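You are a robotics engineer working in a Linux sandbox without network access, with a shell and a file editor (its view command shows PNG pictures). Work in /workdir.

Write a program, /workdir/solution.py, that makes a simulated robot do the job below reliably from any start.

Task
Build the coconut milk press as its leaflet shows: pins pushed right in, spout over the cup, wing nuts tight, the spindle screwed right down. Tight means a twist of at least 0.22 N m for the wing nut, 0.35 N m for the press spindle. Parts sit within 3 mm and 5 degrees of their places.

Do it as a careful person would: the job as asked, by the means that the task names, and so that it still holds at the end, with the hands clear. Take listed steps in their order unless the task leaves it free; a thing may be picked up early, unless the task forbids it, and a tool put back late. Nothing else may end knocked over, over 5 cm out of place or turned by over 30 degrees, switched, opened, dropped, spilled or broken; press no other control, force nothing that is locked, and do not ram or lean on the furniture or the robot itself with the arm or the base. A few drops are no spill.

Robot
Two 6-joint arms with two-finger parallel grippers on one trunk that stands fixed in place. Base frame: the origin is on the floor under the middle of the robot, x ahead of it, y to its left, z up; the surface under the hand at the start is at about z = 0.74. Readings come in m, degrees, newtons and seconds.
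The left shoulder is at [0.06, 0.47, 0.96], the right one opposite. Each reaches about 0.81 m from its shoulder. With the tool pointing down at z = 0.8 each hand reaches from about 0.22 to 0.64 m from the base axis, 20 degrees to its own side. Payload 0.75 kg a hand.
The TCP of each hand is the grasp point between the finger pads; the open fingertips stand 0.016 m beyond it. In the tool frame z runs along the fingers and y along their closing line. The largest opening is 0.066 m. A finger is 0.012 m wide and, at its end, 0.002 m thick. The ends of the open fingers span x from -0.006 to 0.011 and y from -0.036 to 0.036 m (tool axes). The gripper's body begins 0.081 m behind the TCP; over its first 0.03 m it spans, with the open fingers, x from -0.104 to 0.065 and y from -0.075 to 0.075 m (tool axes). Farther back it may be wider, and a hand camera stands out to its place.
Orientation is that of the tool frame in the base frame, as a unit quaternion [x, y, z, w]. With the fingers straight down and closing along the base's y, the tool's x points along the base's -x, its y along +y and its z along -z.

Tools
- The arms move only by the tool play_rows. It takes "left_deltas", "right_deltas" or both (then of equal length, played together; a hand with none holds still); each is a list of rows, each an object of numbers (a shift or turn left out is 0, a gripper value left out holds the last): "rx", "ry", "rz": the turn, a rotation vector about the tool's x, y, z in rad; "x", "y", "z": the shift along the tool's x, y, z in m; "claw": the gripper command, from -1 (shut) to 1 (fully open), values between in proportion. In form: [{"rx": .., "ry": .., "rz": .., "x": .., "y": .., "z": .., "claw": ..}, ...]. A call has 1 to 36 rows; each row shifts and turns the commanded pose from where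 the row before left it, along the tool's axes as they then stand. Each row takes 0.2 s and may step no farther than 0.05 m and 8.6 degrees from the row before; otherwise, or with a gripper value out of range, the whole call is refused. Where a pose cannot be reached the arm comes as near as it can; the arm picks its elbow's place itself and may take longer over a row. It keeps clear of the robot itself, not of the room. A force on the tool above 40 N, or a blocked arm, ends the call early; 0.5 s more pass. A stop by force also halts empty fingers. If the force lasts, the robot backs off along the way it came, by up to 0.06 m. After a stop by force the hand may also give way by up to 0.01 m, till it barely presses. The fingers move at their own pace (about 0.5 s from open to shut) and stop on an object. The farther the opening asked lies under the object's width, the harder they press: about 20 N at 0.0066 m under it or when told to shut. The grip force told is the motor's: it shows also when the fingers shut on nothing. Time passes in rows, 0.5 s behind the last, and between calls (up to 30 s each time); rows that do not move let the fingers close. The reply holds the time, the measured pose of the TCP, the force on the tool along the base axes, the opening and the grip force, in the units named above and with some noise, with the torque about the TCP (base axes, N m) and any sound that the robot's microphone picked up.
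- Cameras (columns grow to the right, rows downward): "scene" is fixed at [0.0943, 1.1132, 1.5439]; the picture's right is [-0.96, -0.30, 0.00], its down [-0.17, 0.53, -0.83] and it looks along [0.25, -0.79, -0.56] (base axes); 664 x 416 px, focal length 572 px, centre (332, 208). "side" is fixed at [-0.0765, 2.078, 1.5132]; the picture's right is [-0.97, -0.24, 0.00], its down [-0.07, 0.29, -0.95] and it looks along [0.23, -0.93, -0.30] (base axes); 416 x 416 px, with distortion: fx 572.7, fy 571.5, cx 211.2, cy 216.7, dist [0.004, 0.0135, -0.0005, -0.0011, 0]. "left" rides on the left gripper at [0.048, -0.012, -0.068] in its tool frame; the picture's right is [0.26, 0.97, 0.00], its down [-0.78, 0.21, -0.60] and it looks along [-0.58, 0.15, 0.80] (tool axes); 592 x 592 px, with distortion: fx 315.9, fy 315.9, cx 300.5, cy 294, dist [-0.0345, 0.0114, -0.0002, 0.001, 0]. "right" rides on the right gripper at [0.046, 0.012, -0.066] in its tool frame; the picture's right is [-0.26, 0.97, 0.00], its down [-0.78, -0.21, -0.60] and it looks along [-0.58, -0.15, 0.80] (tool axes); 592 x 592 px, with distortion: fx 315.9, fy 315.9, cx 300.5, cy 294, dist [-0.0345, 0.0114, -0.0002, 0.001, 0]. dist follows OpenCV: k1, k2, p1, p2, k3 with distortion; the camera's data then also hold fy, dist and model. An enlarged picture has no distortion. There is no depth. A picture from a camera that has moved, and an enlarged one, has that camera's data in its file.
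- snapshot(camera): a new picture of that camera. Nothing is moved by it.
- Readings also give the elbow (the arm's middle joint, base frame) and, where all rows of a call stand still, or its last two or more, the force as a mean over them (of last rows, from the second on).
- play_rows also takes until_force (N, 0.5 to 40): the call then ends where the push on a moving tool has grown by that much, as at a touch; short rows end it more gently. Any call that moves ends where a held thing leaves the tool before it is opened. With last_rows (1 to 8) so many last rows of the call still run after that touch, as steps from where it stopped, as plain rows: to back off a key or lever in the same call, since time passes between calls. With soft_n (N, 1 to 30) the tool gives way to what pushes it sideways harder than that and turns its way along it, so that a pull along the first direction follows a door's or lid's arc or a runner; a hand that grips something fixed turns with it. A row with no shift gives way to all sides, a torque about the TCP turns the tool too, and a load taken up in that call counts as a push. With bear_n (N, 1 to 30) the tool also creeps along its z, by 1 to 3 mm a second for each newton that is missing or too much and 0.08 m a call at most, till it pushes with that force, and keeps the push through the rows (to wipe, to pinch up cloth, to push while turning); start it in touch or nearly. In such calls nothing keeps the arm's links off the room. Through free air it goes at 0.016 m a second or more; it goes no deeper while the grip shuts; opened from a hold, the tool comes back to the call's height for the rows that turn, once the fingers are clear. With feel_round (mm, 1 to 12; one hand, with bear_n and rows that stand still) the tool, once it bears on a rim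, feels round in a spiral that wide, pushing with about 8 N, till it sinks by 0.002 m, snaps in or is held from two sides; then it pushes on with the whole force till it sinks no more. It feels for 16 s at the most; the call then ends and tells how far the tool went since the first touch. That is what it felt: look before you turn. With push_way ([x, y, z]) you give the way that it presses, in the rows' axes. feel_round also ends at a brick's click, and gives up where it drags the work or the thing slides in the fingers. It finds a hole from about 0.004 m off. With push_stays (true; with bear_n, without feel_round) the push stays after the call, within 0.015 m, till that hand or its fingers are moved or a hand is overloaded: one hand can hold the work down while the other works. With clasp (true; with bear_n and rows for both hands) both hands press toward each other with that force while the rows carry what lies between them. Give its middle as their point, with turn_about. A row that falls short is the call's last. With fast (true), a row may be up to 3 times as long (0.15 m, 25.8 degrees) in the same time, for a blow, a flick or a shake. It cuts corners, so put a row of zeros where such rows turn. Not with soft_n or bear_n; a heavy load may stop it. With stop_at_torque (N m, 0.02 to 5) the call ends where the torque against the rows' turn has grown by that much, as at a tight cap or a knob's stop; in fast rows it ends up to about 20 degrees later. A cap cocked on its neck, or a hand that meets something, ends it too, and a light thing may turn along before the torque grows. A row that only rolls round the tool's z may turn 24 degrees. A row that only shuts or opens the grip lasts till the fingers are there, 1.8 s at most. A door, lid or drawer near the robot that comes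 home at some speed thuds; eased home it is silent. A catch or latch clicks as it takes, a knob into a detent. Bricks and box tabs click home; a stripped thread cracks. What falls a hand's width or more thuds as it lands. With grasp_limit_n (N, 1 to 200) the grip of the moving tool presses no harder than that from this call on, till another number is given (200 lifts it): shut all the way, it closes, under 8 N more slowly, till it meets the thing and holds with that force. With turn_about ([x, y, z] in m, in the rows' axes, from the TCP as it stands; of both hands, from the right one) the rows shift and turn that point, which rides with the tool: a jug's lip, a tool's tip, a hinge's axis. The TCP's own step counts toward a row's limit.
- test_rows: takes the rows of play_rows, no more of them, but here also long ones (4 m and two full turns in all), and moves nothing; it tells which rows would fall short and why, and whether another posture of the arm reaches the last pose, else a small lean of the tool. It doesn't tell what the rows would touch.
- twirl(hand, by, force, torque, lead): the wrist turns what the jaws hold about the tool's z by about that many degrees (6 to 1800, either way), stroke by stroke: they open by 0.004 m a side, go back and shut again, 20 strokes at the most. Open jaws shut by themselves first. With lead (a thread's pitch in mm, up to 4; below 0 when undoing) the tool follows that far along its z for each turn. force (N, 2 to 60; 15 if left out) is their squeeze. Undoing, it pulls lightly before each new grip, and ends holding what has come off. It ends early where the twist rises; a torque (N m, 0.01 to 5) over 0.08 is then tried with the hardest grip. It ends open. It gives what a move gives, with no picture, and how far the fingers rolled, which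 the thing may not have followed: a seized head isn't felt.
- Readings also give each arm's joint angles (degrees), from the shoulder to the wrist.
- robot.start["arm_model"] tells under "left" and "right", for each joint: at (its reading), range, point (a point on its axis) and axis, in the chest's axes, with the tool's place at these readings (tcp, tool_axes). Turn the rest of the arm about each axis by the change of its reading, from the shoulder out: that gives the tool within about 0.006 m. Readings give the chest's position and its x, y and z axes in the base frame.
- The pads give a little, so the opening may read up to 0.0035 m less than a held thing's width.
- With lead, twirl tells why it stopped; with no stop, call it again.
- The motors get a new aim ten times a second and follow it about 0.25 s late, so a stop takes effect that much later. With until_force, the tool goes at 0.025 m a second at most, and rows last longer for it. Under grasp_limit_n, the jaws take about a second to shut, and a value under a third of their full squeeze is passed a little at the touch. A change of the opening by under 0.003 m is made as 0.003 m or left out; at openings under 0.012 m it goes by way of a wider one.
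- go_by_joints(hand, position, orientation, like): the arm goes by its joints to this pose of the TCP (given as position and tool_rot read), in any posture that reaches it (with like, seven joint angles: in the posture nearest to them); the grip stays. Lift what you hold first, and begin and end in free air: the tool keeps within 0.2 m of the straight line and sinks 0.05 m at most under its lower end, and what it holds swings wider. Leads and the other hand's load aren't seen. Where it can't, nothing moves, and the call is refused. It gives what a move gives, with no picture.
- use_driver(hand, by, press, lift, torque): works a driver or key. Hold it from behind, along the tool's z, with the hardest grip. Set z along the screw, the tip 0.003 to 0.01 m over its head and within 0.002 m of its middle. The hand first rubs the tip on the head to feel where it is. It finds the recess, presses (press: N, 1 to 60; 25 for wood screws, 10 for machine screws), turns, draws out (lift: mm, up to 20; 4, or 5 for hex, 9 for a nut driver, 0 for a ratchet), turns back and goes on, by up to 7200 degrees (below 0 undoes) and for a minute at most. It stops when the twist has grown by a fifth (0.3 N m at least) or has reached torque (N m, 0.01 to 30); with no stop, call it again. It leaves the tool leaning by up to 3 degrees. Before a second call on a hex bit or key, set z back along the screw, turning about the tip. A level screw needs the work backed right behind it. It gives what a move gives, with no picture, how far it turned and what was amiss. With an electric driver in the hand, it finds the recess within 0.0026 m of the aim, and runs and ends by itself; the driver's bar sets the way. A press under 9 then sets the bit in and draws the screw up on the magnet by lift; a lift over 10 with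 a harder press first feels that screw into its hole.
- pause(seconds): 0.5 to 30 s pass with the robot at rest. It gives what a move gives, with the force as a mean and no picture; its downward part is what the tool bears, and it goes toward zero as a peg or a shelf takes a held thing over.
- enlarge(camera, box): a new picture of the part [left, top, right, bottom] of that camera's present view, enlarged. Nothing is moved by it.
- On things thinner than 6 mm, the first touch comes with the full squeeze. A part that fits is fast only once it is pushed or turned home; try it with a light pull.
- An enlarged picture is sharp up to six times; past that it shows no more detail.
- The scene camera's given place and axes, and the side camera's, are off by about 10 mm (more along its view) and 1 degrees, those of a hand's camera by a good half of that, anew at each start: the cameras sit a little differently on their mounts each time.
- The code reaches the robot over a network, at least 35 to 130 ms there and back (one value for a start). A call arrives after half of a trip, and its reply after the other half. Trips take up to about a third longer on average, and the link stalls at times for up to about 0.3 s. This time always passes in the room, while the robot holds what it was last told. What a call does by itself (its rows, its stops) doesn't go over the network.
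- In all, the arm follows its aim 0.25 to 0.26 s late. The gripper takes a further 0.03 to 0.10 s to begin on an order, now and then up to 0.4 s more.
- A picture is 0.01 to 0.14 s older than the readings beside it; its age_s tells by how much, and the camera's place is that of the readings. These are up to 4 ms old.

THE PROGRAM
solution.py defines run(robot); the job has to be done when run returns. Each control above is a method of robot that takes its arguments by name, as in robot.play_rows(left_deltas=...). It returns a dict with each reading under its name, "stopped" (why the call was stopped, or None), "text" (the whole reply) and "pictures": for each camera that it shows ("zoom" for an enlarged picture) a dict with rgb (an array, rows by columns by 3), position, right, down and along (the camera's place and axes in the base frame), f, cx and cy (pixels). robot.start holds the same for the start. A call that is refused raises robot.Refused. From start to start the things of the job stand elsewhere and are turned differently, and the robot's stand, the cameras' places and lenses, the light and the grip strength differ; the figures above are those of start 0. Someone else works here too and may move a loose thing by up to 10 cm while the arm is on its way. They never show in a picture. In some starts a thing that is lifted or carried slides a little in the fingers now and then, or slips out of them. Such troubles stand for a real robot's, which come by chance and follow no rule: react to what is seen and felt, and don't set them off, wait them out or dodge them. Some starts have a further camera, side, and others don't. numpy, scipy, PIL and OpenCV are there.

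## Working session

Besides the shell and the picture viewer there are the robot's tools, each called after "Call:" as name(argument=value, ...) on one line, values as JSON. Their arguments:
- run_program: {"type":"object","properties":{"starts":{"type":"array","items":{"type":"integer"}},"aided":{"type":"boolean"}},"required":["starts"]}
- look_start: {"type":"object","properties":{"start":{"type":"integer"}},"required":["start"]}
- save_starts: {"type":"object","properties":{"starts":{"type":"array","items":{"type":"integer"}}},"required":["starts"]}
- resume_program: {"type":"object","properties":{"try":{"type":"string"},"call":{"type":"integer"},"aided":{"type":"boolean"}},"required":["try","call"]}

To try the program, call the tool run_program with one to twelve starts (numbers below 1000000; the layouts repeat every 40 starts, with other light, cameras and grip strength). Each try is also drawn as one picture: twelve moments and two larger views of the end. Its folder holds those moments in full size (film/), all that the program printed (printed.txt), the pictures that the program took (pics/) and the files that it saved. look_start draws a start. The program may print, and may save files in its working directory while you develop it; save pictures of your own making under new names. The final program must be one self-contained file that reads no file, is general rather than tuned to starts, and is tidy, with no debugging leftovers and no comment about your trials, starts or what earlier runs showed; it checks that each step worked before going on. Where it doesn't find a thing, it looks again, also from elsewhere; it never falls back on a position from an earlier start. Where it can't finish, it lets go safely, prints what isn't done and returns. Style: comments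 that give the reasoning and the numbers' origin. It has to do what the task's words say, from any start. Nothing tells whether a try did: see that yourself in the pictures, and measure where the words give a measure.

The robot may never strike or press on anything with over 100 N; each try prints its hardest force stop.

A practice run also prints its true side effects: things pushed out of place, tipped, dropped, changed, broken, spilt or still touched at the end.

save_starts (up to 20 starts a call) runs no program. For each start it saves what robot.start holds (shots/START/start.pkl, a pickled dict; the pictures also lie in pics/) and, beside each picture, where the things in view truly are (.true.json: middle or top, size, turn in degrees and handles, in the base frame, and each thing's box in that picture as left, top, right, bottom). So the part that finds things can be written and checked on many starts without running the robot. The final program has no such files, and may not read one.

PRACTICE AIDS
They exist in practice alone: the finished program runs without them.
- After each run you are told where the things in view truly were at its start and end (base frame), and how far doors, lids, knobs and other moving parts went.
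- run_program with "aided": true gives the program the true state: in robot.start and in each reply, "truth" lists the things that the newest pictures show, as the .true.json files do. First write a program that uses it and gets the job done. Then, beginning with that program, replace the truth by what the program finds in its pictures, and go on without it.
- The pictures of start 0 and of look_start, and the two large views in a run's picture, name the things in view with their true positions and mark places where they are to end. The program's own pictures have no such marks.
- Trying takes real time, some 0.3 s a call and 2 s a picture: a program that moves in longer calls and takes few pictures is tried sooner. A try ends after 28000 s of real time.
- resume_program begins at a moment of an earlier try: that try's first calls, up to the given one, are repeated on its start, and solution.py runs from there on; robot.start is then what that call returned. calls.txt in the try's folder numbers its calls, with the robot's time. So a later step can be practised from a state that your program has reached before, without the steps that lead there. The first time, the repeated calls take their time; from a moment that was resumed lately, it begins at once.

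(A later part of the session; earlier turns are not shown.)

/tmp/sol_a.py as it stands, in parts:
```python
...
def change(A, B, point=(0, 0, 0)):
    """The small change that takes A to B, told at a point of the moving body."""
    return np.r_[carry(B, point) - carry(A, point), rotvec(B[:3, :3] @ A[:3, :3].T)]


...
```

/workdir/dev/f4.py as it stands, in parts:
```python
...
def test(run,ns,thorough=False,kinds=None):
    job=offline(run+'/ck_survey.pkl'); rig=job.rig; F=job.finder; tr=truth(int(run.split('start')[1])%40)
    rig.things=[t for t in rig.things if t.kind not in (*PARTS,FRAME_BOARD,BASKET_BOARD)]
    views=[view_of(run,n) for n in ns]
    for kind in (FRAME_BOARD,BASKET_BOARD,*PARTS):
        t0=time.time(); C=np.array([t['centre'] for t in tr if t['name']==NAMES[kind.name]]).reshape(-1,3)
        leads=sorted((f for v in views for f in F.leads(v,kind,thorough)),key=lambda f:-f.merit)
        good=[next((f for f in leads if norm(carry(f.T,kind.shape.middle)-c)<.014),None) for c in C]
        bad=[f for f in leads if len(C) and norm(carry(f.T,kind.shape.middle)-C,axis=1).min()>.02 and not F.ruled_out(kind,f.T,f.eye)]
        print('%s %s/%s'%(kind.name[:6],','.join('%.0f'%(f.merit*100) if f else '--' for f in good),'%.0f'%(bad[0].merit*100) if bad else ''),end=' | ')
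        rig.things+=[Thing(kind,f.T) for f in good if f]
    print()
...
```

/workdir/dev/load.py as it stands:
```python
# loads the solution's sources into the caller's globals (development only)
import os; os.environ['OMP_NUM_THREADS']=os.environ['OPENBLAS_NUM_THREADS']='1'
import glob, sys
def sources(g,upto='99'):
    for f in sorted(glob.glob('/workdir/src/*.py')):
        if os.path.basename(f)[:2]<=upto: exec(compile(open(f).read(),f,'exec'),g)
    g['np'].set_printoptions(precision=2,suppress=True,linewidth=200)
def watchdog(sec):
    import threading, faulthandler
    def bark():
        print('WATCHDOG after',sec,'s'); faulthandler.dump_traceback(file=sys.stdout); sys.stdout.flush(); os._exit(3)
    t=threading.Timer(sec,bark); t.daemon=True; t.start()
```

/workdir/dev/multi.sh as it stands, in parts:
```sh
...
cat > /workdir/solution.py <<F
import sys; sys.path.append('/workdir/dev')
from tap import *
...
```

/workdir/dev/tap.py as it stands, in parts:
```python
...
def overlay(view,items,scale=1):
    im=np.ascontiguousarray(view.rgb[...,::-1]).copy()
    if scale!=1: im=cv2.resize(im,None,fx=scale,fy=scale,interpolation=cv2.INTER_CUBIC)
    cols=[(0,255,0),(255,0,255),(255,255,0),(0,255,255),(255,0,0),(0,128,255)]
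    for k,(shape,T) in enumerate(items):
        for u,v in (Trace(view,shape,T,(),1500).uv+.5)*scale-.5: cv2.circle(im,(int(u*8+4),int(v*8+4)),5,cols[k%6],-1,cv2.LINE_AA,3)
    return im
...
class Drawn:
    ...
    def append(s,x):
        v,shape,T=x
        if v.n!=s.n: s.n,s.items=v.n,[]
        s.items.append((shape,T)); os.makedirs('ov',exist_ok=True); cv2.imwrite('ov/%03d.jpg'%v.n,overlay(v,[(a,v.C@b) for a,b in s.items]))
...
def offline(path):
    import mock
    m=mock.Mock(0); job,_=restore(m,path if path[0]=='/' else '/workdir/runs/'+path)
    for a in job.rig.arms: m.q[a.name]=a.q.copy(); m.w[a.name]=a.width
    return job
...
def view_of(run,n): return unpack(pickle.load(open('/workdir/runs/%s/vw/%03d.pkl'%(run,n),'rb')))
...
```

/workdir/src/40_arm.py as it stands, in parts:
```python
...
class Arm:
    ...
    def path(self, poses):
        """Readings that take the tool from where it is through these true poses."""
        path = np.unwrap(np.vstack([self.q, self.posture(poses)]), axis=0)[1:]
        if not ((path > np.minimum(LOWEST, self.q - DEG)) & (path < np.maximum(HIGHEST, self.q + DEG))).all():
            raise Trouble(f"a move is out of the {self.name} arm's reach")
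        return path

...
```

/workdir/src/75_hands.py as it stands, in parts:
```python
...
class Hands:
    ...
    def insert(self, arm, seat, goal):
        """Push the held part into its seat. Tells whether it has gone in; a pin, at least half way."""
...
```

```bash
cd /workdir; export OMP_NUM_THREADS=1 OPENBLAS_NUM_THREADS=1; cat dev/mo; cat src/40_arm.py | sed -n 1,310p
```

```text
#!/usr/bin/env python
# mo OUT RUN n1 n2 ... : montage of overlays (rN = raw view)
import sys,cv2,pickle,numpy as np,os
out,run=sys.argv[1:3]; ims=[]; S=int(os.environ.get('S',400))
for a in sys.argv[3:]:
    if a[0]=='@': run=a[1:]; continue
    n=int(a.lstrip('r')); p='/workdir/runs/%s/ov/%03d.jpg'%(run,n)
    im=cv2.imread(p) if a[0]!='r' and os.path.exists(p) else cv2.imdecode(pickle.load(open('/workdir/runs/%s/vw/%03d.pkl'%(run,n),'rb'))['png'],1)[...,::-1].copy()
    im=cv2.resize(im,(S,S),interpolation=cv2.INTER_AREA); cv2.putText(im,run[4:]+' '+a,(4,14),0,.5,(0,0,255),1); ims.append(im)
c=min(len(ims),1200//S); ims+=[0*ims[0]]*(-len(ims)%c)
cv2.imwrite('/workdir/v/%s.png'%out,np.vstack([np.hstack(ims[i:i+c]) for i in range(0,len(ims),c)]))


# ---------------------------------------------------------------- the arms
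# Lengths and limits are those of robot.start["arm_model"]; its third joint is locked.

UPPER, ELBOW_SET, FORE, HAND = np.hypot(0.3, 0.06), np.arctan2(0.06, 0.3), 0.3, 0.1997
LOWEST = np.array([-175, -104, 2, -175, -105, -175]) * DEG
HIGHEST = np.array([175, 70, 178, 175, 126, 175]) * DEG
WIDEST = 0.066
# Friction, from hysteresis loops of these arms: degrees by which each joint trails its command,
# the same for each N m of its load, and degrees by which it hangs low for each N m.
LAG = np.array([0.23, 0.0, 0.0, 0.06, 0.06, 0.1])
LAG_BY_LOAD = np.array([0, 0.1, 0.105, 0, 0, 0])
DROOP = np.array([0, 0.165, 0.15, 0.5, 0.5, 0])
STIFFNESS = np.array([75, 265, 227, 32, 45, 10])  # N m / rad


def spin(a, i, j):
    """Rotation matrices that turn axis i toward axis j by the angles a."""
    R = np.zeros(np.shape(a) + (3, 3))
    R[..., 3 - i - j, 3 - i - j] = 1
    R[..., i, i] = R[..., j, j] = np.cos(a)
    R[..., j, i] = np.sin(a)
    R[..., i, j] = -R[..., j, i]
    return R


class Chain:
    """An arm at the joint angles q (one set or many): tool pose T, joint axes and points on them."""

    def __init__(self, shoulder, q):
        q = np.moveaxis(np.asarray(q, float), -1, 0)
        waist = spin(q[0], 0, 1)
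        fore = waist @ spin(q[1] + q[2], 2, 0)
        rolled = fore @ spin(q[3], 0, 1)
        R = rolled @ spin(q[4], 2, 0) @ spin(q[5], 0, 1)
        self.elbow = shoulder + UPPER * (waist @ spin(q[1] + ELBOW_SET, 2, 0))[..., 2]
        self.wrist = self.elbow + FORE * fore[..., 2]
        self.T = np.zeros(R.shape[:-2] + (4, 4))
        self.T[..., :3, :3], self.T[..., :3, 3], self.T[..., 3, 3] = R, self.wrist + HAND * R[..., 2], 1
        self.axes = np.stack([waist[..., 2], waist[..., 1], waist[..., 1], fore[..., 2], rolled[..., 1], R[..., 2]], -2)
        self.shoulder = shoulder + 0 * self.elbow
        self.points = np.stack([self.shoulder] * 2 + [self.elbow] + [self.wrist] * 3, -2)

    def jacobian(self, point):
        return np.vstack([cross(self.axes, point - self.points).T, self.axes.T])

    def load(self):
        """Gravity's torque on each joint (N m), from rough masses; it only scales fitted terms."""
        masses = ((0.8, (self.shoulder + self.elbow) / 2, 2), (0.75, (self.elbow + self.wrist) / 2, 4),
                  (0.85, self.wrist + 0.075 * self.axes[..., 5, :], 6))
        return sum(9.81 * m * (cross(c[..., None, :] - self.points, -Z) * self.axes).sum(-1) * (np.arange(6) < n)
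                   for m, c, n in masses)

    def balls(self):
        """Balls that fill the upper arm and the forearm."""
        t = np.linspace(0, 1, 7)[:, None]
        links = [a[..., None, :] * (1 - t) + b[..., None, :] * t
                 for a, b in ((self.shoulder, self.elbow), (self.elbow, self.wrist))]
        centres = np.concatenate([links[0][..., 3:6, :], links[1]], -2)
        return np.concatenate([centres, np.full(centres.shape[:-1] + (1,), 0.042)], -1)


def joints_for(shoulder, T):
    """Joint angles for tool poses, NaN out of reach. The wrist is always bent the same way, so that
    no move has to pass through a straight wrist."""
    w = T[..., :3, 3] - HAND * T[..., :3, 2] - shoulder
    with np.errstate(invalid="ignore"):
        bend = np.arccos(((w * w).sum(-1) - UPPER ** 2 - FORE ** 2) / (2 * UPPER * FORE))
    waist = np.arctan2(w[..., 1], w[..., 0])
    lean = (np.arctan2(np.hypot(w[..., 0], w[..., 1]), w[..., 2])
            - np.arctan2(FORE * np.sin(bend), UPPER + FORE * np.cos(bend)))
    M = np.swapaxes(spin(waist, 0, 1) @ spin(lean + bend, 2, 0), -1, -2) @ T[..., :3, :3]
    return np.stack([waist, lean - ELBOW_SET, bend + ELBOW_SET, np.arctan2(M[..., 1, 2], M[..., 0, 2]),
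                     np.arccos(np.clip(M[..., 2, 2], -1, 1)), np.arctan2(M[..., 2, 1], -M[..., 2, 0])], -1)


def strain(q):
    """How awkward a posture is: 0 when easy, infinite when out of bounds. Near a stretched elbow
    or a straight wrist a small move of the tool takes a large one of the joints."""
    def nearing(room, hard, soft):
        with np.errstate(invalid="ignore"):
            return np.where(room > hard * DEG, np.clip((soft * DEG - room) / ((soft - hard) * DEG), 0, 1) ** 2, np.inf)

    # Seen from the wrist, the case on the gripper's back stands 47 degrees off the tool's axis.
    case_to_forearm = np.arccos(-0.731 * np.sin(q[..., 4]) * np.cos(q[..., 5]) - 0.682 * np.cos(q[..., 4]))
    return (nearing(np.minimum(q - LOWEST, HIGHEST - q).min(-1), 3, 16) + 2 * nearing(q[..., 2] - ELBOW_SET, 14, 50)
            + 2 * nearing(q[..., 4], 8, 32) + nearing(case_to_forearm, 36, 50))


def told_place(picture):
    """A camera's pose as the robot tells it."""
    axes = np.column_stack([picture[k] for k in ("right", "down", "along")])
    return pose(rot(cv2.Rodrigues(axes)[0]), picture["position"])


class Trouble(Exception):
    """A step went wrong; the text says what was seen or felt."""


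class HeldBack(Trouble):
    """The robot has cut a move short, to keep clear of itself."""


class Arm:
    """One arm: what its motors read, where it truly is, and how to get it somewhere exactly.

    Callers deal in true poses. The motors' readings q differ from the true joint angles by
    offsets and sag, which are calibrated from pictures. The command (aim) in turn has to lead the
    readings by each joint's friction, and by a remainder (trim) that is learnt along the way.
    """

    def __init__(self, rig, name):
        self.rig, self.name = rig, name
        self.side = 1 if name == "left" else -1
        self.shoulder = np.array([0.06, 0.47 * self.side, 0.96])
        self.signs = np.array([-self.side, 1, 1, -self.side, 1, -self.side])  # the left arm's readings are mirrored
        self.offsets, self.sag = np.zeros(6), np.zeros(6)
        self.trim, self.sense = np.zeros(6), np.zeros(6)
        self.adrift = True  # its command isn't known exactly
        self.held = self.bite = self.tried = None  # what it holds and how; the kind and bite last tried
        start = rig.robot.start
        self.read(start)
        self.aim = self.q.copy()
        self.lens = start["pictures"][name]
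        self.told_mount = self.mount = self.first_mount = inv(self.T) @ told_place(self.lens)

    def read(self, reply):
        q = np.delete(reply[f"{self.name}_joint angles"], 2) * self.signs * DEG
        # The angles come rounded to 0.1 degrees; the position is finer and makes up for that.
        chain = Chain(self.shoulder, q)
        J = chain.jacobian(chain.T[:3, 3])[:3]
        self.q = q + J.T @ np.linalg.solve(J @ J.T + 0.01 * np.eye(3), reply[f"{self.name}_position"] - chain.T[:3, 3])
        self.force = np.array(reply.get(f"{self.name}_mean force", reply[f"{self.name}_contact_force"]))
        self.moment = np.array(reply[f"{self.name}_moment"])
        self.width = reply[f"{self.name}_grip_width"]

    def errors(self, q):
        return self.offsets + self.sag * Chain(self.shoulder, q).load()

    def chain(self, q=None):
        q = self.q if q is None else q
        return Chain(self.shoulder, q + self.errors(q))

    @property
    def T(self):
        return self.chain().T

    @property
    def opening(self):
        """The grip's width in whole mm."""
        return int(np.clip(round(self.width / MM), 0, WIDEST / MM))

    def posture(self, T, rough=False):
        """Readings that would put the tool at these true poses."""
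        q = joints_for(self.shoulder, np.asarray(T))
        return q - (self.offsets if rough else self.errors(q - self.offsets))

    def balls(self, q=None, opening=None):
        """Balls that fill the arm, the hand and what it holds, in one posture or many."""
        chain = self.chain(q)
        balls = [chain.balls(), placed(chain.T, hand_balls(self.opening if opening is None else opening))]
        if self.held:
            balls.append(placed(chain.T @ self.held.local, self.held.kind.balls))
        return np.concatenate(balls, -2)

    def blinds(self, q=None):
        """The solids of the arm, as they stand in a camera's way: the fingers first."""
        chain = self.chain(q)
        links = ((chain.shoulder, chain.elbow), (chain.elbow, chain.wrist))
        return ([(fingers_shape(self.opening), chain.T, 0.7 * MM), (BODY, chain.T, 0)]
                + [(LINK, frame(b - a, chain.axes[1], a), 0) for a, b in links])

    def rows(self, aims):
        """Rows through these commands, split where a step is too long for one row."""
        if not np.isfinite(aims).all():
            raise Trouble(f"a move is out of the {self.name} arm's reach")
        rows = []
        for aim in aims:
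            for n in range(1, 200):
                T = Chain(self.shoulder, np.linspace(self.aim, aim, n + 1)).T
                steps = [np.r_[D[:3, 3], rotvec(D)] for D in (inv(a) @ b for a, b in zip(T, T[1:]))]
                if all(norm(s[:3]) < 0.049 and norm(s[3:]) < 8.5 * DEG for s in steps):
                    break
            rows += [dict(zip(("x", "y", "z", "rx", "ry", "rz"), map(float, s))) for s in steps]
            self.aim = aim
        return rows

    def roll(self, to, step=23 * DEG):
        """Rows that turn the last joint alone; those may be three times as long as others."""
        by, n = to - self.aim[5], int(abs(to - self.aim[5]) / step) + 1
        self.aim = np.r_[self.aim[:5], to]
        return [{"rz": float(by / n)}] * n

    def play(self, rows, **options):
        for i in range(0, len(rows), 36):
            try:
                reply = self.rig.call("play_rows", **{f"{self.name}_deltas": rows[i:i + 36]}, **options)
                if reply["stopped"]:
                    raise Trouble(f"the {self.name} arm stopped: {reply['stopped']}")
            except Trouble:
                self.aim, self.sense, self.adrift = self.q.copy(), np.zeros(6), True
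                raise
            if f"{self.name} hand out of reach" in reply["text"]:
                # The command stays wherever it got to. Up to 8 N the force reading is mere friction.
                push = self.force * 0.8 * (norm(self.force) > 8)
                self.aim, self.adrift = self.q - push @ self.chain().jacobian(self.T[:3, 3])[:3] / STIFFNESS, True
                self.take_aim()
                raise HeldBack(f"the robot holds the {self.name} arm back")

    def take_aim(self):
        """Command the arm outright to where it is, so that its command is known again."""
        aim = self.lead(self.q[None])[0]
        T = Chain(self.shoulder, aim).T
        v = rotvec(T)
        with contextlib.suppress(Trouble):  # it is refused very near the other arm; the next way tries again
            self.rig.call("go_by_joints", hand=self.name, position=T[:3, 3].tolist(),
                          orientation=[*(unit(v) * np.sin(norm(v) / 2)).tolist(), float(np.cos(norm(v) / 2))],
                          like=np.insert(aim * self.signs / DEG, 2, 0).tolist())
            self.aim, self.adrift = aim, False

    def lead(self, path, share=0.8):
        """Commands that draw the joints along a path of readings. A little less than the whole
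        friction is allowed for: falling short is easier to mend than overshooting."""
        load = Chain(self.shoulder, path).load()
        aims, before = [], self.q
        for q, lag, droop in zip(path, (LAG + LAG_BY_LOAD * np.abs(load)) * DEG, DROOP * load * DEG):
            self.sense = np.clip(self.sense + (q - before) / (0.05 * DEG), -1, 1)
            aims.append(q + self.trim - droop + share * self.sense * lag)
            before = q
        return aims

    def path(self, poses):
        """Readings that take the tool from where it is through these true poses."""
        path = np.unwrap(np.vstack([self.q, self.posture(poses)]), axis=0)[1:]
        if not ((path > np.minimum(LOWEST, self.q - DEG)) & (path < np.maximum(HIGHEST, self.q + DEG))).all():
            raise Trouble(f"a move is out of the {self.name} arm's reach")
        return path

    def paced(self, path, step):
        """Points on a finely given path of readings, at most so far apart, easing in and out."""
        T = Chain(self.shoulder, path).T
        turns = np.arccos(np.clip((np.einsum("nij,nij->n", T[1:, :3, :3], T[:-1, :3, :3]) - 1) / 2, -1, 1))
        effort = np.max([norm(np.diff(T[:, :3, 3], axis=0), axis=1) / step, turns / (7.5 * DEG),
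                         np.abs(np.diff(path, axis=0)).max(1) / (12 * DEG)], 0)
        along = np.r_[0, np.cumsum(effort + 1e-9)]
        n = int(np.ceil(along[-1] + (along[-1] > 1.5)))
        pace = np.minimum(np.minimum(np.arange(n), np.arange(n)[::-1]) + 0.5, 1)
        marks = np.cumsum(pace) / pace.sum() * along[-1]
        return np.column_stack([np.interp(marks, along, q) for q in path.T])

    def run(self, *paths, step=0.035):
        """Go along finely given paths of readings, slowing down between them."""
        try:
            self.play(self.rows(self.lead(np.vstack([self.paced(path, step) for path in paths]))))
        except HeldBack:
            if np.abs(self.q - paths[-1][-1]).max() > 1.5 * DEG:
                raise

    def line(self, T, step=0.02, about=(0, 0, 0)):
        """Move straight to a true pose; the tool's point 'about' keeps to the line."""
        A, B = self.T @ shift(*about), T @ shift(*about)
        way = change(A, B)
        n = int(norm(way[:3]) / 0.005 + norm(way[3:]) / (3 * DEG)) + 1
        poses = [nudged(A, way * k / n) @ shift(*-np.array(about)) for k in range(n + 1)]
        self.run(self.path(poses), step=step)

    def trace(self, poses, **options):
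        """One row for each of these true poses."""
        self.play(self.rows(self.lead(self.path(poses))), **options)

    def press(self, poses, forces, about=(0, 0, 0), **options):
        """One row for each of these true poses, with the tool's point 'about' pushing with a force.
        The joints differ tenfold in stiffness, so each is led by just what its share of the load bends it."""
        path = self.path(poses)
        aims = self.lead(path)
        for aim, q, T, force in zip(aims, path, poses, forces):
            J = self.chain(q).jacobian(carry(T, about))[:3]
            # The robot calls the arm blocked when it trails its command by 75 mm, or the waist by 7.5 degrees.
            ahead = path[0] - self.q
            bend = ahead + force @ J / STIFFNESS
            bend[0] = np.clip(bend[0], *np.array([-1, 1]) * min(6.5 * DEG, 0.063 / norm(J[:, 0])))
            aim += bend / max(norm(J @ bend) / 0.068, 1) - ahead
        self.play(self.rows(aims), **options)

    def relax(self):
        """Take the push off what the tool is touching: command it to where it is."""
        self.sense = np.zeros(6)
        self.run(np.array([self.q] * 2))

    def settle(self, T, about=(0, 0, 0), within=0.6 * MM, slack=None, tries=8):
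        """In free air, creep on till the tool's point 'about' is where T puts it. An error along
        the direction 'slack' counts little. Gives the error that is left."""
        goal = self.path([T])[0]
        for k in range(tries + 1):
            miss = change(self.T, T, about)
            if slack is not None:
                miss[:3] -= 0.7 * slack * (miss[:3] @ slack)
            left = max(norm(miss[:3]), 0.05 * norm(miss[3:]))
            if left < within * (1 + k / tries) or k == tries:
                return left
            error, sense = goal - self.q, self.sense
            self.trim += 0.6 * np.clip(error * (error * sense > 0), -DEG, DEG)
            aim = self.lead(goal[None])[0]
            # The robot passes over very small changes of a command; a little roll makes it attend.
            roll = np.eye(6)[5] * 2 * DEG
            self.play(self.rows([aim + roll, aim - roll, aim]))

    def grip(self, width, **options):
        self.play([{"claw": float(np.clip(2 * width / WIDEST - 1, -1, 1))}], **options)
```

```bash
cd /workdir; export OMP_NUM_THREADS=1 OPENBLAS_NUM_THREADS=1; cat > /tmp/a.py <<'E'
import sys; sys.path.insert(0,'/workdir/dev')
from tap import *
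np.set_printoptions(precision=2,suppress=True,linewidth=150)
for run in ['043_start48','043_start40','043_start41']:
    job=offline(run+'/ck_survey.pkl')
    for a in job.rig.arms:
        print(run,a.name,'off',a.offsets/DEG,'sag',a.sag/DEG,'mount',change(a.told_mount,a.first_mount)/np.repeat([MM,DEG],3))
job=offline('043_start48/ck_survey.pkl')
ims=[]
B=job.finder.base
S=iter(job.eyes.sightings)
for n in range(3,12):
    v=view_of('043_start48',n)
    ims.append(cv2.resize(overlay(v,[(B.shape,B.T)]),(400,400)))
cv2.imwrite('/workdir/v/r1.png',np.vstack([np.hstack(ims[i:i+3]) for i in range(0,9,3)]))
for s in job.eyes.sightings: print(s[0].name,s[1]/DEG)
E
python /tmp/a.py; grep -h "^right score\|^left score" runs/043_start4*/log.txt | awk '{print $3}' | sort | uniq -c | head -30
```

```text
043_start48 left off [-0.25 -0.14  0.16  0.39  0.82  1.44] sag [ 0.    0.01  0.01  0.    0.02 -0.  ] mount [-1.3  -2.64  1.4  -0.16 -0.04 -0.12]
043_start48 right off [-2.49 -1.5  -0.77  3.05  2.71  5.37] sag [ 0.   -0.05 -0.02 -0.   -0.17  0.  ] mount [0. 0. 0. 0. 0. 0.]
043_start40 left off [ 0.4   0.12 -0.25 -0.93 -0.72 -2.22] sag [ 0.   -0.01 -0.02  0.    0.07 -0.  ] mount [-6.6   1.89 -0.47  0.39  0.37  0.22]
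043_start40 right off [-0.38 -1.17  0.35  1.51 -1.77 -1.51] sag [0.   0.09 0.01 0.   0.04 0.  ] mount [  7.93  -2.43 -12.42  -0.7    0.04   0.07]
043_start41 left off [-0.41  0.56 -0.61  1.02  1.69 -1.22] sag [ 0.   -0.03 -0.01  0.    0.12 -0.  ] mount [ -4.98 -10.23  12.2    0.73   0.28   0.14]
043_start41 right off [-0.3  -0.1   0.53  0.8   0.36 -1.46] sag [ 0.   -0.03 -0.   -0.   -0.11 -0.  ] mount [ 0.51  4.07 -8.36  0.09 -0.13 -0.46]
left [-60.24  22.29  60.15   6.74  86.25 -30.52]
left [ -65.75   19.69   82.03   20.65   54.49 -161.34]
right [31.83 13.8  90.31 28.31 61.7  47.47]
left [-72.97  20.91  86.1   41.38  54.4  102.73]
right [  32.59   15.94   90.84   19.8    51.38 -115.41]
left [-38.05  23.04  74.42 -20.98  58.41 158.5 ]
left [-31.65  17.99  89.28 -39.13  56.84 -73.7 ]
      1 0.09
      1 0.10
      1 0.12
      1 0.17
      1 0.27
      2 0.60
      1 0.62
      3 0.64
      5 0.65
      5 0.66
      3 0.67
      9 0.68
      5 0.69
     12 0.70
     17 0.71
     11 0.72
     13 0.73
     17 0.74
     16 0.75
     15 0.76
     14 0.77
      7 0.78
      9 0.79
      5 0.80
      6 0.81
      6 0.82
      4 0.83
      1 0.84
      8 0.85
      1 0.87
```

View /workdir/v/r1.png

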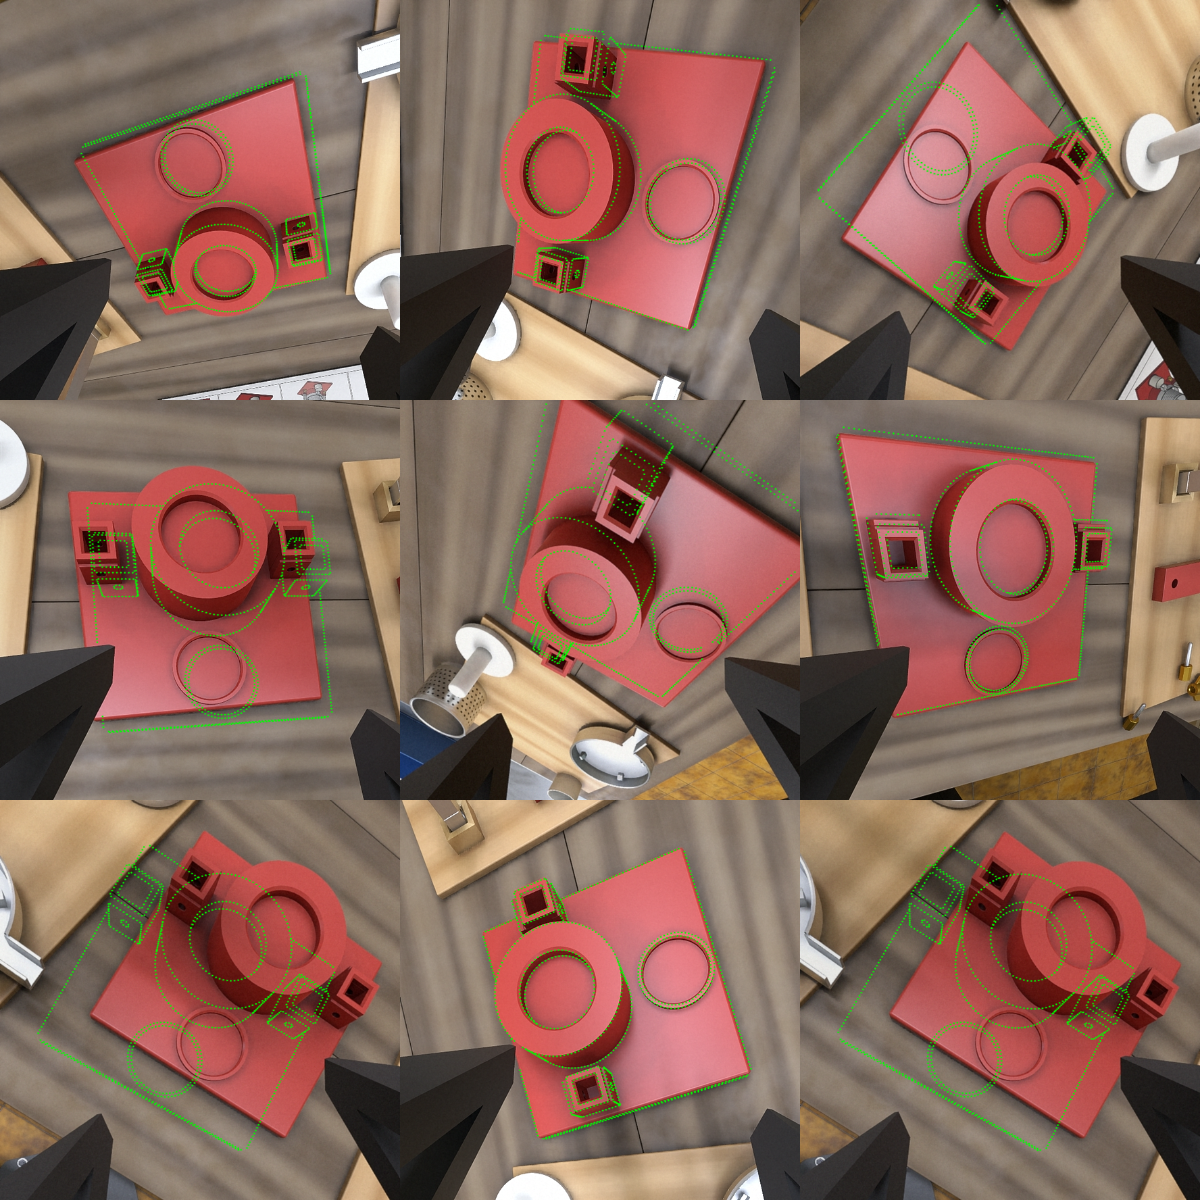

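```bash
cd /workdir; export OMP_NUM_THREADS=1 OPENBLAS_NUM_THREADS=1; cat src/20_fit.py; sed -n 1,60p src/45_things.py
```

```text
# ---------------------------------------------------------------- fitting shapes to pictures

COLOURS = ("red", "brass", "wood", "black")


class View:
    """An undistorted picture with the camera's pose C, and the things that stand in its way."""

    BINS, SLIDE = 8, 48  # the coarse search: edge directions told apart, pixels of its widest shift

    def __init__(self, picture, C):
        self.rgb, self.C = picture["rgb"], C
        self.f, self.centre = picture["f"], np.array([picture["cx"], picture["cy"]]) - 0.5
        self.limit = np.array(self.rgb.shape[1::-1]) - 1
        self.blinds = []  # (shape, pose, margin)
        self.cache = {}

    @property
    def eye(self):
        return self.C[:3, 3]

    def project(self, points):
        p = (points - self.eye) @ self.C[:3, :3]
        depth = np.maximum(p[..., 2:], 1e-3)
        return self.centre + self.f * p[..., :2] / depth, depth[..., 0]

    def rays(self, uv):
        uv = np.asarray(uv, float)
        return np.concatenate([(uv - self.centre) / self.f, np.ones_like(uv[..., :1])], -1) @ self.C[:3, :3].T

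    def on_level(self, uv, z):
        """Where the lines of sight through these pixels meet the height z."""
        rays = self.rays(uv)
        return self.eye + rays * ((z - self.eye[2]) / np.minimum(rays[..., 2:], -1e-3))

    def sees(self, points, border=3, blinds=()):
        """Which points are in the picture and not hidden; with blinds None, nothing hides."""
        uv, _ = self.project(points)
        seen = ((uv > border) & (uv < self.limit - border)).all(1)
        if blinds is not None and seen.any():
            rays = unit(points[seen] - self.eye)
            axis = unit(rays.mean(0))
            wide = np.arccos(min((rays @ axis).min(), 1))
            for shape, T, margin in itertools.chain(self.blinds, blinds):
                toward = T[:3, :3] @ shape.middle + T[:3, 3] - self.eye
                far = norm(toward)
                if far < shape.size or np.arccos(min(toward @ axis / far, 1)) < wide + np.arcsin(shape.size / far):
                    back = inv(T)
                    seen[seen] = ~shape.hides(carry(back, self.eye), carry(back, points[seen]), margin)
        return seen

    def gradients(self, level=0):
        """Colour gradients of the picture halved so many times, and the size of their noise."""
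        if level not in self.cache:
            image = self.rgb.astype(np.float32)
            for _ in range(level):
                image = cv2.pyrDown(image)
            image = cv2.GaussianBlur(image, (0, 0), 0.6 if level else 0.9)
            gx, gy = (cv2.Sobel(image, cv2.CV_32F, *d, scale=1 / 8) for d in ((1, 0), (0, 1)))
            noise = np.median(norm(gx[::5, ::5], axis=2))
            self.cache[level] = gx, gy, max(float(noise), 0.4)
        return self.cache[level]

    def colours(self):
        """A mask for each of COLOURS. Red paint and brass lie on opposite sides of the wood's hue,
        whatever the brightness; the boards' wood is far warmer than steel or paper."""
        if "colours" not in self.cache:
            r, g, b = cv2.GaussianBlur(self.rgb.astype(np.float32), (0, 0), 1.2).transpose(2, 0, 1) + 8
            hue = 1.3 * (r - g) / (r + g) - (g - b) / (g + b)
            hue -= np.clip(np.median(hue), -0.06, 0.06)  # takes out a colour cast
            masks = hue > 0.2, hue < -0.12, (r > 1.25 * b) & (hue < 0.2), (r < 0.8 * np.percentile(r, 60)) & (r < 1.25 * b)
            self.cache["colours"] = dict(zip(COLOURS, masks))
        return self.cache["colours"]

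    def responses(self, level):
        """For each edge direction a map, 0 to 255, of how clearly such an edge lies near a pixel;
        after those, one for each colour."""
        if ("responses", level) not in self.cache:
            gx, gy, noise = self.gradients(level)
            xx, xy, yy = (np.einsum("ijk,ijk->ij", a, b) for a, b in ((gx, gx), (gx, gy), (gy, gy)))
            power = np.sqrt((xx - yy) ** 2 + 4 * xy ** 2) + 1e-6
            strength = np.sqrt(power)
            # Dividing by the surroundings' strength thins wide edges and mutes busy textures.
            clear = power / (power + (2.5 * noise + 1) ** 2 + 0.7 * cv2.blur(strength, (7, 7)) ** 2)
            c, s = (xx - yy) / power, 2 * xy / power
            maps = []
            for a in np.arange(self.BINS) * 2 * np.pi / self.BINS:
                agree = np.maximum(c * np.float32(np.cos(a)) + s * np.float32(np.sin(a)), 0)
                maps.append(cv2.dilate(clear * agree * agree, cv2.getStructuringElement(cv2.MORPH_CROSS, (3, 3))))
            maps += [mask[::2 ** level, ::2 ** level] for mask in self.colours().values()]
            pad = 2 * self.SLIDE + 2  # outside the picture nothing is known
            self.cache["responses", level] = np.pad(np.uint8(np.array(maps) * 255), ((0, 0), (pad, pad), (pad, pad)), constant_values=64)
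        return self.cache["responses", level]

    def slide(self, uv, maps, weights, level, half):
        """The mean response (0 to 1) of these maps at these pixels, shifted by up to half (x, y) pixels of a level."""
        windows = np.lib.stride_tricks.sliding_window_view(self.responses(level), tuple(2 * half[::-1] + 1), (1, 2))
        at = np.clip(np.round(uv / 2 ** level) + 2 * self.SLIDE + 2 - half, 0, np.array(windows.shape[2:0:-1]) - 1).astype(int)
        return np.tensordot(np.float32(weights / weights.sum() / 255), windows[maps, at[:, 1], at[:, 0]], 1)

    def edges_across(self, uv, normals, reach, level=0):
        """Up to four edges that cross each search line: offsets (full-size pixels) and clearness."""
        gx, gy, noise = self.gradients(level)
        scale = 2 ** level
        steps = np.arange(-int(reach / scale) - 2, int(reach / scale) + 3, dtype=np.float32)
        grid = (uv[:, None] / scale + steps[:, None] * normals[:, None]).astype(np.float32)
        nx, ny = normals.T.astype(np.float32)[..., None, None]
        across = along = 0
        for side in (-1.5, 0, 1.5):
            at = grid + np.float32(side) * np.concatenate([-ny, nx], 2)
            a, b = (cv2.remap(g, at, None, cv2.INTER_LINEAR) for g in (gx, gy))
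            across, along = across + (a * nx + b * ny) / 3, along + (b * nx - a * ny) / 3
        g, slant = norm(across, axis=2), norm(along, axis=2)[:, 1:-1]
        before, here, after = g[:, :-2], g[:, 1:-1], g[:, 2:]
        peak = (here > before) & (here >= after) & (slant < 0.5 * here)
        clear = peak * here ** 2 / (here ** 2 + (3 * noise + 0.6) ** 2)
        offsets = steps[1:-1] + 0.5 * (after - before) / np.maximum(2 * here - before - after, 1e-6) * peak
        best = np.argsort(-clear, 1)[:, :4]
        return np.take_along_axis(offsets, best, 1) * scale, np.take_along_axis(clear, best, 1)


class Trace:
    """The edges of a shape at pose T as a view would show them."""

    def __init__(self, view, shape, T, blinds=(), most=500):
        points, seen = shape.edges_from(carry(inv(T), view.eye))
        points = carry(T, points)
        whole = max(seen.sum(), 1)
        seen[seen] = view.sees(points[seen], blinds=blinds)
        self.share = seen.sum() / whole
        index = np.flatnonzero(seen)
        uv, depth = view.project(points[index])
        # Samples that fall together, as those of a rim seen edge-on do, share one vote.
        cell = 2 * shape.step * MM * view.f / norm(carry(T, shape.middle) - view.eye)
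        _, cells, crowds = np.unique(np.floor(uv / cell) @ [1, 4096], return_inverse=True, return_counts=True)
        some = np.linspace(0, len(index) - 1, min(most, len(index))).astype(int)
        index, uv, depth, weights = index[some], uv[some], depth[some], np.minimum(2.5 / crowds[cells[some]], 1)
        along = view.project(points[index] + 1e-4 * shape.tangents[index] @ T[:3, :3].T)[0] - uv
        # An edge that points at the camera has no direction in the picture.
        keep = norm(along, axis=1) * depth / view.f > 0.2e-4
        self.index, self.uv, self.depth, self.weights = index[keep], uv[keep], depth[keep], weights[keep]
        self.points, self.normals = points[self.index], unit(along[keep] @ [[0, 1], [-1, 0]])
        self.bins = np.round(np.arctan2(*self.normals.T[::-1]) / np.pi * view.BINS).astype(int) % view.BINS
        self.blur = shape.blur[self.index] * view.f / self.depth
        # Pixels across the edge for each metre that the sample moves, then for each unit of pose.
        off_axis = ((self.uv - view.centre) * self.normals).sum(1) / view.f
        self.slope = np.column_stack([self.normals, -off_axis]) @ view.C[:3, :3].T * (view.f / self.depth)[:, None]
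        self.J = np.hstack([self.slope, cross(self.points - carry(T, shape.middle), self.slope)])

    def __len__(self):
        return len(self.index)


class Fit:
    """A pose with its covariance (about the shape's middle), and how well the picture bears it
    out: score is the share of the expected edges that were found, share the part that was in view."""

    def __init__(self, T, cov, score=0.0, share=0.0, surprise=0.0):
        self.T, self.cov, self.score, self.share, self.surprise = T, cov, score, share, surprise

    @property
    def merit(self):
        return self.score - 0.004 * self.surprise


def assign(offsets, clear, expected, width):
    """Each sample's likeliest edge offset, and the chance that it has found its edge at all."""
    w = clear * np.exp(-0.5 * ((offsets - expected[:, None]) / width[:, None]) ** 2)
    sharp = w ** 3 + 1e-30
    return (sharp * offsets).sum(1) / sharp.sum(1), w.max(1)


def refine(view, shape, T, prior, blinds=(), reach=6.0):
    """Pull the shape's edges onto the picture's, from T on, weighing them against the prior Fit."""
    firm = np.linalg.inv(prior.cov)
    reaches = [reach * 0.5 ** k for k in range(4) if reach * 0.5 ** k > 4] + [3.5, 2.5]
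    for reach in reaches:
        trace = Trace(view, shape, T, blinds, 500 if reach < 3 else 250)
        if len(trace) < 12:
            return Fit(prior.T, prior.cov)
        offsets, clear = view.edges_across(trace.uv, trace.normals, reach + 2, int(reach > 9))
        away = change(prior.T, T, shape.middle)
        step = np.zeros(6)
        for width in (0.6 * reach, 0.45 * reach, 0.35 * reach):
            width = np.hypot(width, trace.blur)
            target, found = assign(offsets, clear, trace.J @ step, width)
            # Neighbouring samples share their errors, so they count as at most 60 of their own.
            weight = found / width ** 2 * min(1, 60 / len(trace))
            information = firm + trace.J.T @ (trace.J * weight[:, None])
            step = np.linalg.solve(information, trace.J.T @ (weight * target) - firm @ away)
        T = nudged(T, step, carry(T, shape.middle))
    found = assign(offsets, clear, trace.J @ step, np.hypot(1.3, trace.blur))[1]
    away += step
    return Fit(T, np.linalg.inv(information), found @ trace.weights / (trace.weights.sum() + 3), trace.share, away @ firm @ away)


def scan(view, shape, prior, blinds=(), tries=40, keep=3):
    """Coarse search: poses drawn from the prior are each slid over the picture.
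    Gives the best few as (response, pose, pixels of the search grid)."""
    trace = Trace(view, shape, prior.T, blinds, 120)
    if len(trace) < 12:
        return []
    middle = carry(prior.T, shape.middle)
    arms = trace.points - middle
    basis = np.eye(6) * 1e-5
    moves = (view.project(trace.points + basis[:, None, :3] + cross(basis[:, None, 3:], arms))[0] - trace.uv) / 1e-5
    slide = moves.mean(1).T
    slide_cov = slide @ prior.cov @ slide.T
    gain = prior.cov @ slide.T @ np.linalg.inv(slide_cov)
    draws = np.random.default_rng(0).standard_normal((tries, 6)) @ np.linalg.cholesky(prior.cov).T * 1.2
    draws[0] = 0
    draws -= draws @ slide.T @ gain.T  # what is left once the slide is taken out
    warps = np.einsum("kp,pnd->knd", draws, moves)
    width = 3 * np.sqrt(np.diag(slide_cov))
    level = int(np.clip(np.log2(max(np.sqrt((warps ** 2).mean()) / 2.5, width.max() / 24, 1)) + 0.5, 0, 3))
    scale = 2 ** level
    half = np.minimum(np.ceil(width / scale), view.SLIDE).astype(int)
    grid = np.stack(np.meshgrid(*(np.arange(-h, h + 1) for h in half)), -1) * scale
    far = np.einsum("ijd,de,ije->ij", grid, np.linalg.inv(slide_cov), grid)
    results = []
    for draw, warp in zip(draws, warps):
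        response = view.slide(trace.uv + warp, trace.bins, trace.weights, level, half) - 0.004 * far
        best = np.unravel_index(response.argmax(), response.shape)
        results.append((response[best], draw + gain @ grid[best], warp + grid[best]))
    results.sort(key=lambda r: -r[0])
    chosen = []
    for r in results:
        if len(chosen) < keep and all(np.abs(r[2] - c[2]).mean() > scale for c in chosen):
            chosen.append(r)
    return [(response, nudged(prior.T, step, middle), scale) for response, step, _ in chosen]


def locate(view, shape, priors, blinds=(), tries=40, keep=3):
    """The best fit of a shape in a view, starting from one or more prior Fits."""
    starts = [(*s, prior) for prior in priors for s in scan(view, shape, prior, blinds, tries, keep)]
    starts.sort(key=lambda s: -s[0])
    fits = [refine(view, shape, T, prior, blinds, 3.5 * scale + 1.5) for _, T, scale, prior in starts[:keep + len(priors) // 4]]
    return max(fits, key=lambda f: f.merit, default=Fit(priors[0].T, priors[0].cov))


# ---------------------------------------------------------------- kinds of things, and things

PAD_X = 3.8  # the middle of a fingertip along the tool's x, mm
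ROUGH = 1.5  # the penalty of holds that only serve to get a part out of an awkward spot


class Bite:
    """A way to hold a part: the tool's pose G in the part's frame, the point between the pads,
    the part's width there and the opening to come with (mm), and a penalty for weak holds."""

    def __init__(self, G, centre, width, opening, penalty):
        self.G, self.centre, self.width, self.opening, self.penalty = G, centre, width, opening, penalty
        self.rough = penalty >= ROUGH


class Kind:
    """A sort of thing. It looks the same after each of so many turns about its z; weight is the
    height of its centre of mass (mm), squeeze the limit of the grip on it (N). One that 'stands'
    is upright unless it has fallen. The points 'paint' (mm) lie in its part of that colour. Bright
    steel mirrors the table and shows only some of its edges: that share is its clarity. play is
    how loosely it sits in the press (mm, degrees)."""

    def __init__(self, name, shape, turns=1, weight=0, count=1, stands=True, squeeze=200, colour=None, paint=(),
                 clarity=1.0, play=(0.8, 0.5)):
        self.name, self.shape, self.count, self.stands, self.squeeze = name, shape, count, stands, squeeze
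        self.colour, self.paint, self.clarity, self.play = colour, np.array(paint) * MM, clarity, play
        self.weight = weight * MM * Z
        self.symmetries = np.array([turn(Z, 2 * np.pi * k / turns) for k in range(turns)])
        self.balls = part_balls(shape) if len(shape.points) else None
        self.bites = []

    def bite(self, centre, closing, width, depth, room=6, penalty=0.0, floor=None):
        """Allow all directions of the fingers round a closing line that let them come straight in,
        with so much room at each side, till their tips are 'depth' past the centre. Beside a low
        wall they go on down till they touch the height 'floor'."""
        centre, closing = np.array(centre) * MM, unit(closing)
        opening = int(min(width + 2 * room, WIDEST / MM))
        first = unit(cross(closing, X)) if abs(closing[2]) > 0.9 else -Z
        for a, side in itertools.product(np.arange(0, 360, 10) * DEG, (1, -1)):
            G = frame(rot(closing * a) @ first, side * closing, centre) @ shift(-PAD_X * MM, 0, (depth - TIP) * MM)
            way_in = np.array([G @ shift(z=-back * MM) for back in (0, 6, 12, 20, 30)])
            coming = placed(way_in, hand_balls(opening)).reshape(-1, 4)
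            shut = placed(G, hand_balls(int(np.ceil(width))))
            gaps = [(self.shape.gap(balls[:, :3]) - balls[:, 3]).min() for balls in (coming, shut)]
            lenses = self.shape.gap(carry(G, np.array([[47, y, -67] for y in (-12, 12)]) * MM)).min()
            if gaps[0] > 2.5 * MM and gaps[1] > -1.2 * MM and lenses > 32 * MM:  # nearer things blind the camera
                sink = floor * MM - (shut[:, 2] - shut[:, 3]).min() - MM if floor else 0
                self.bites.append(Bite(moved(G, sink * Z), centre, width, opening, penalty))
        return self

    def rests(self):
        """The poses in which it stays on a level top at z = 0, upright first if that is one."""
        hull, rests = ConvexHull(self.shape.corners), []
        for plane in sorted(hull.equations, key=lambda p: p[2]):
            down = plane[:3]
            foot = self.weight - (down @ self.weight + plane[3]) * down
            stands = (hull.equations @ [*foot, 1]).max() < 0.02 * MM
```

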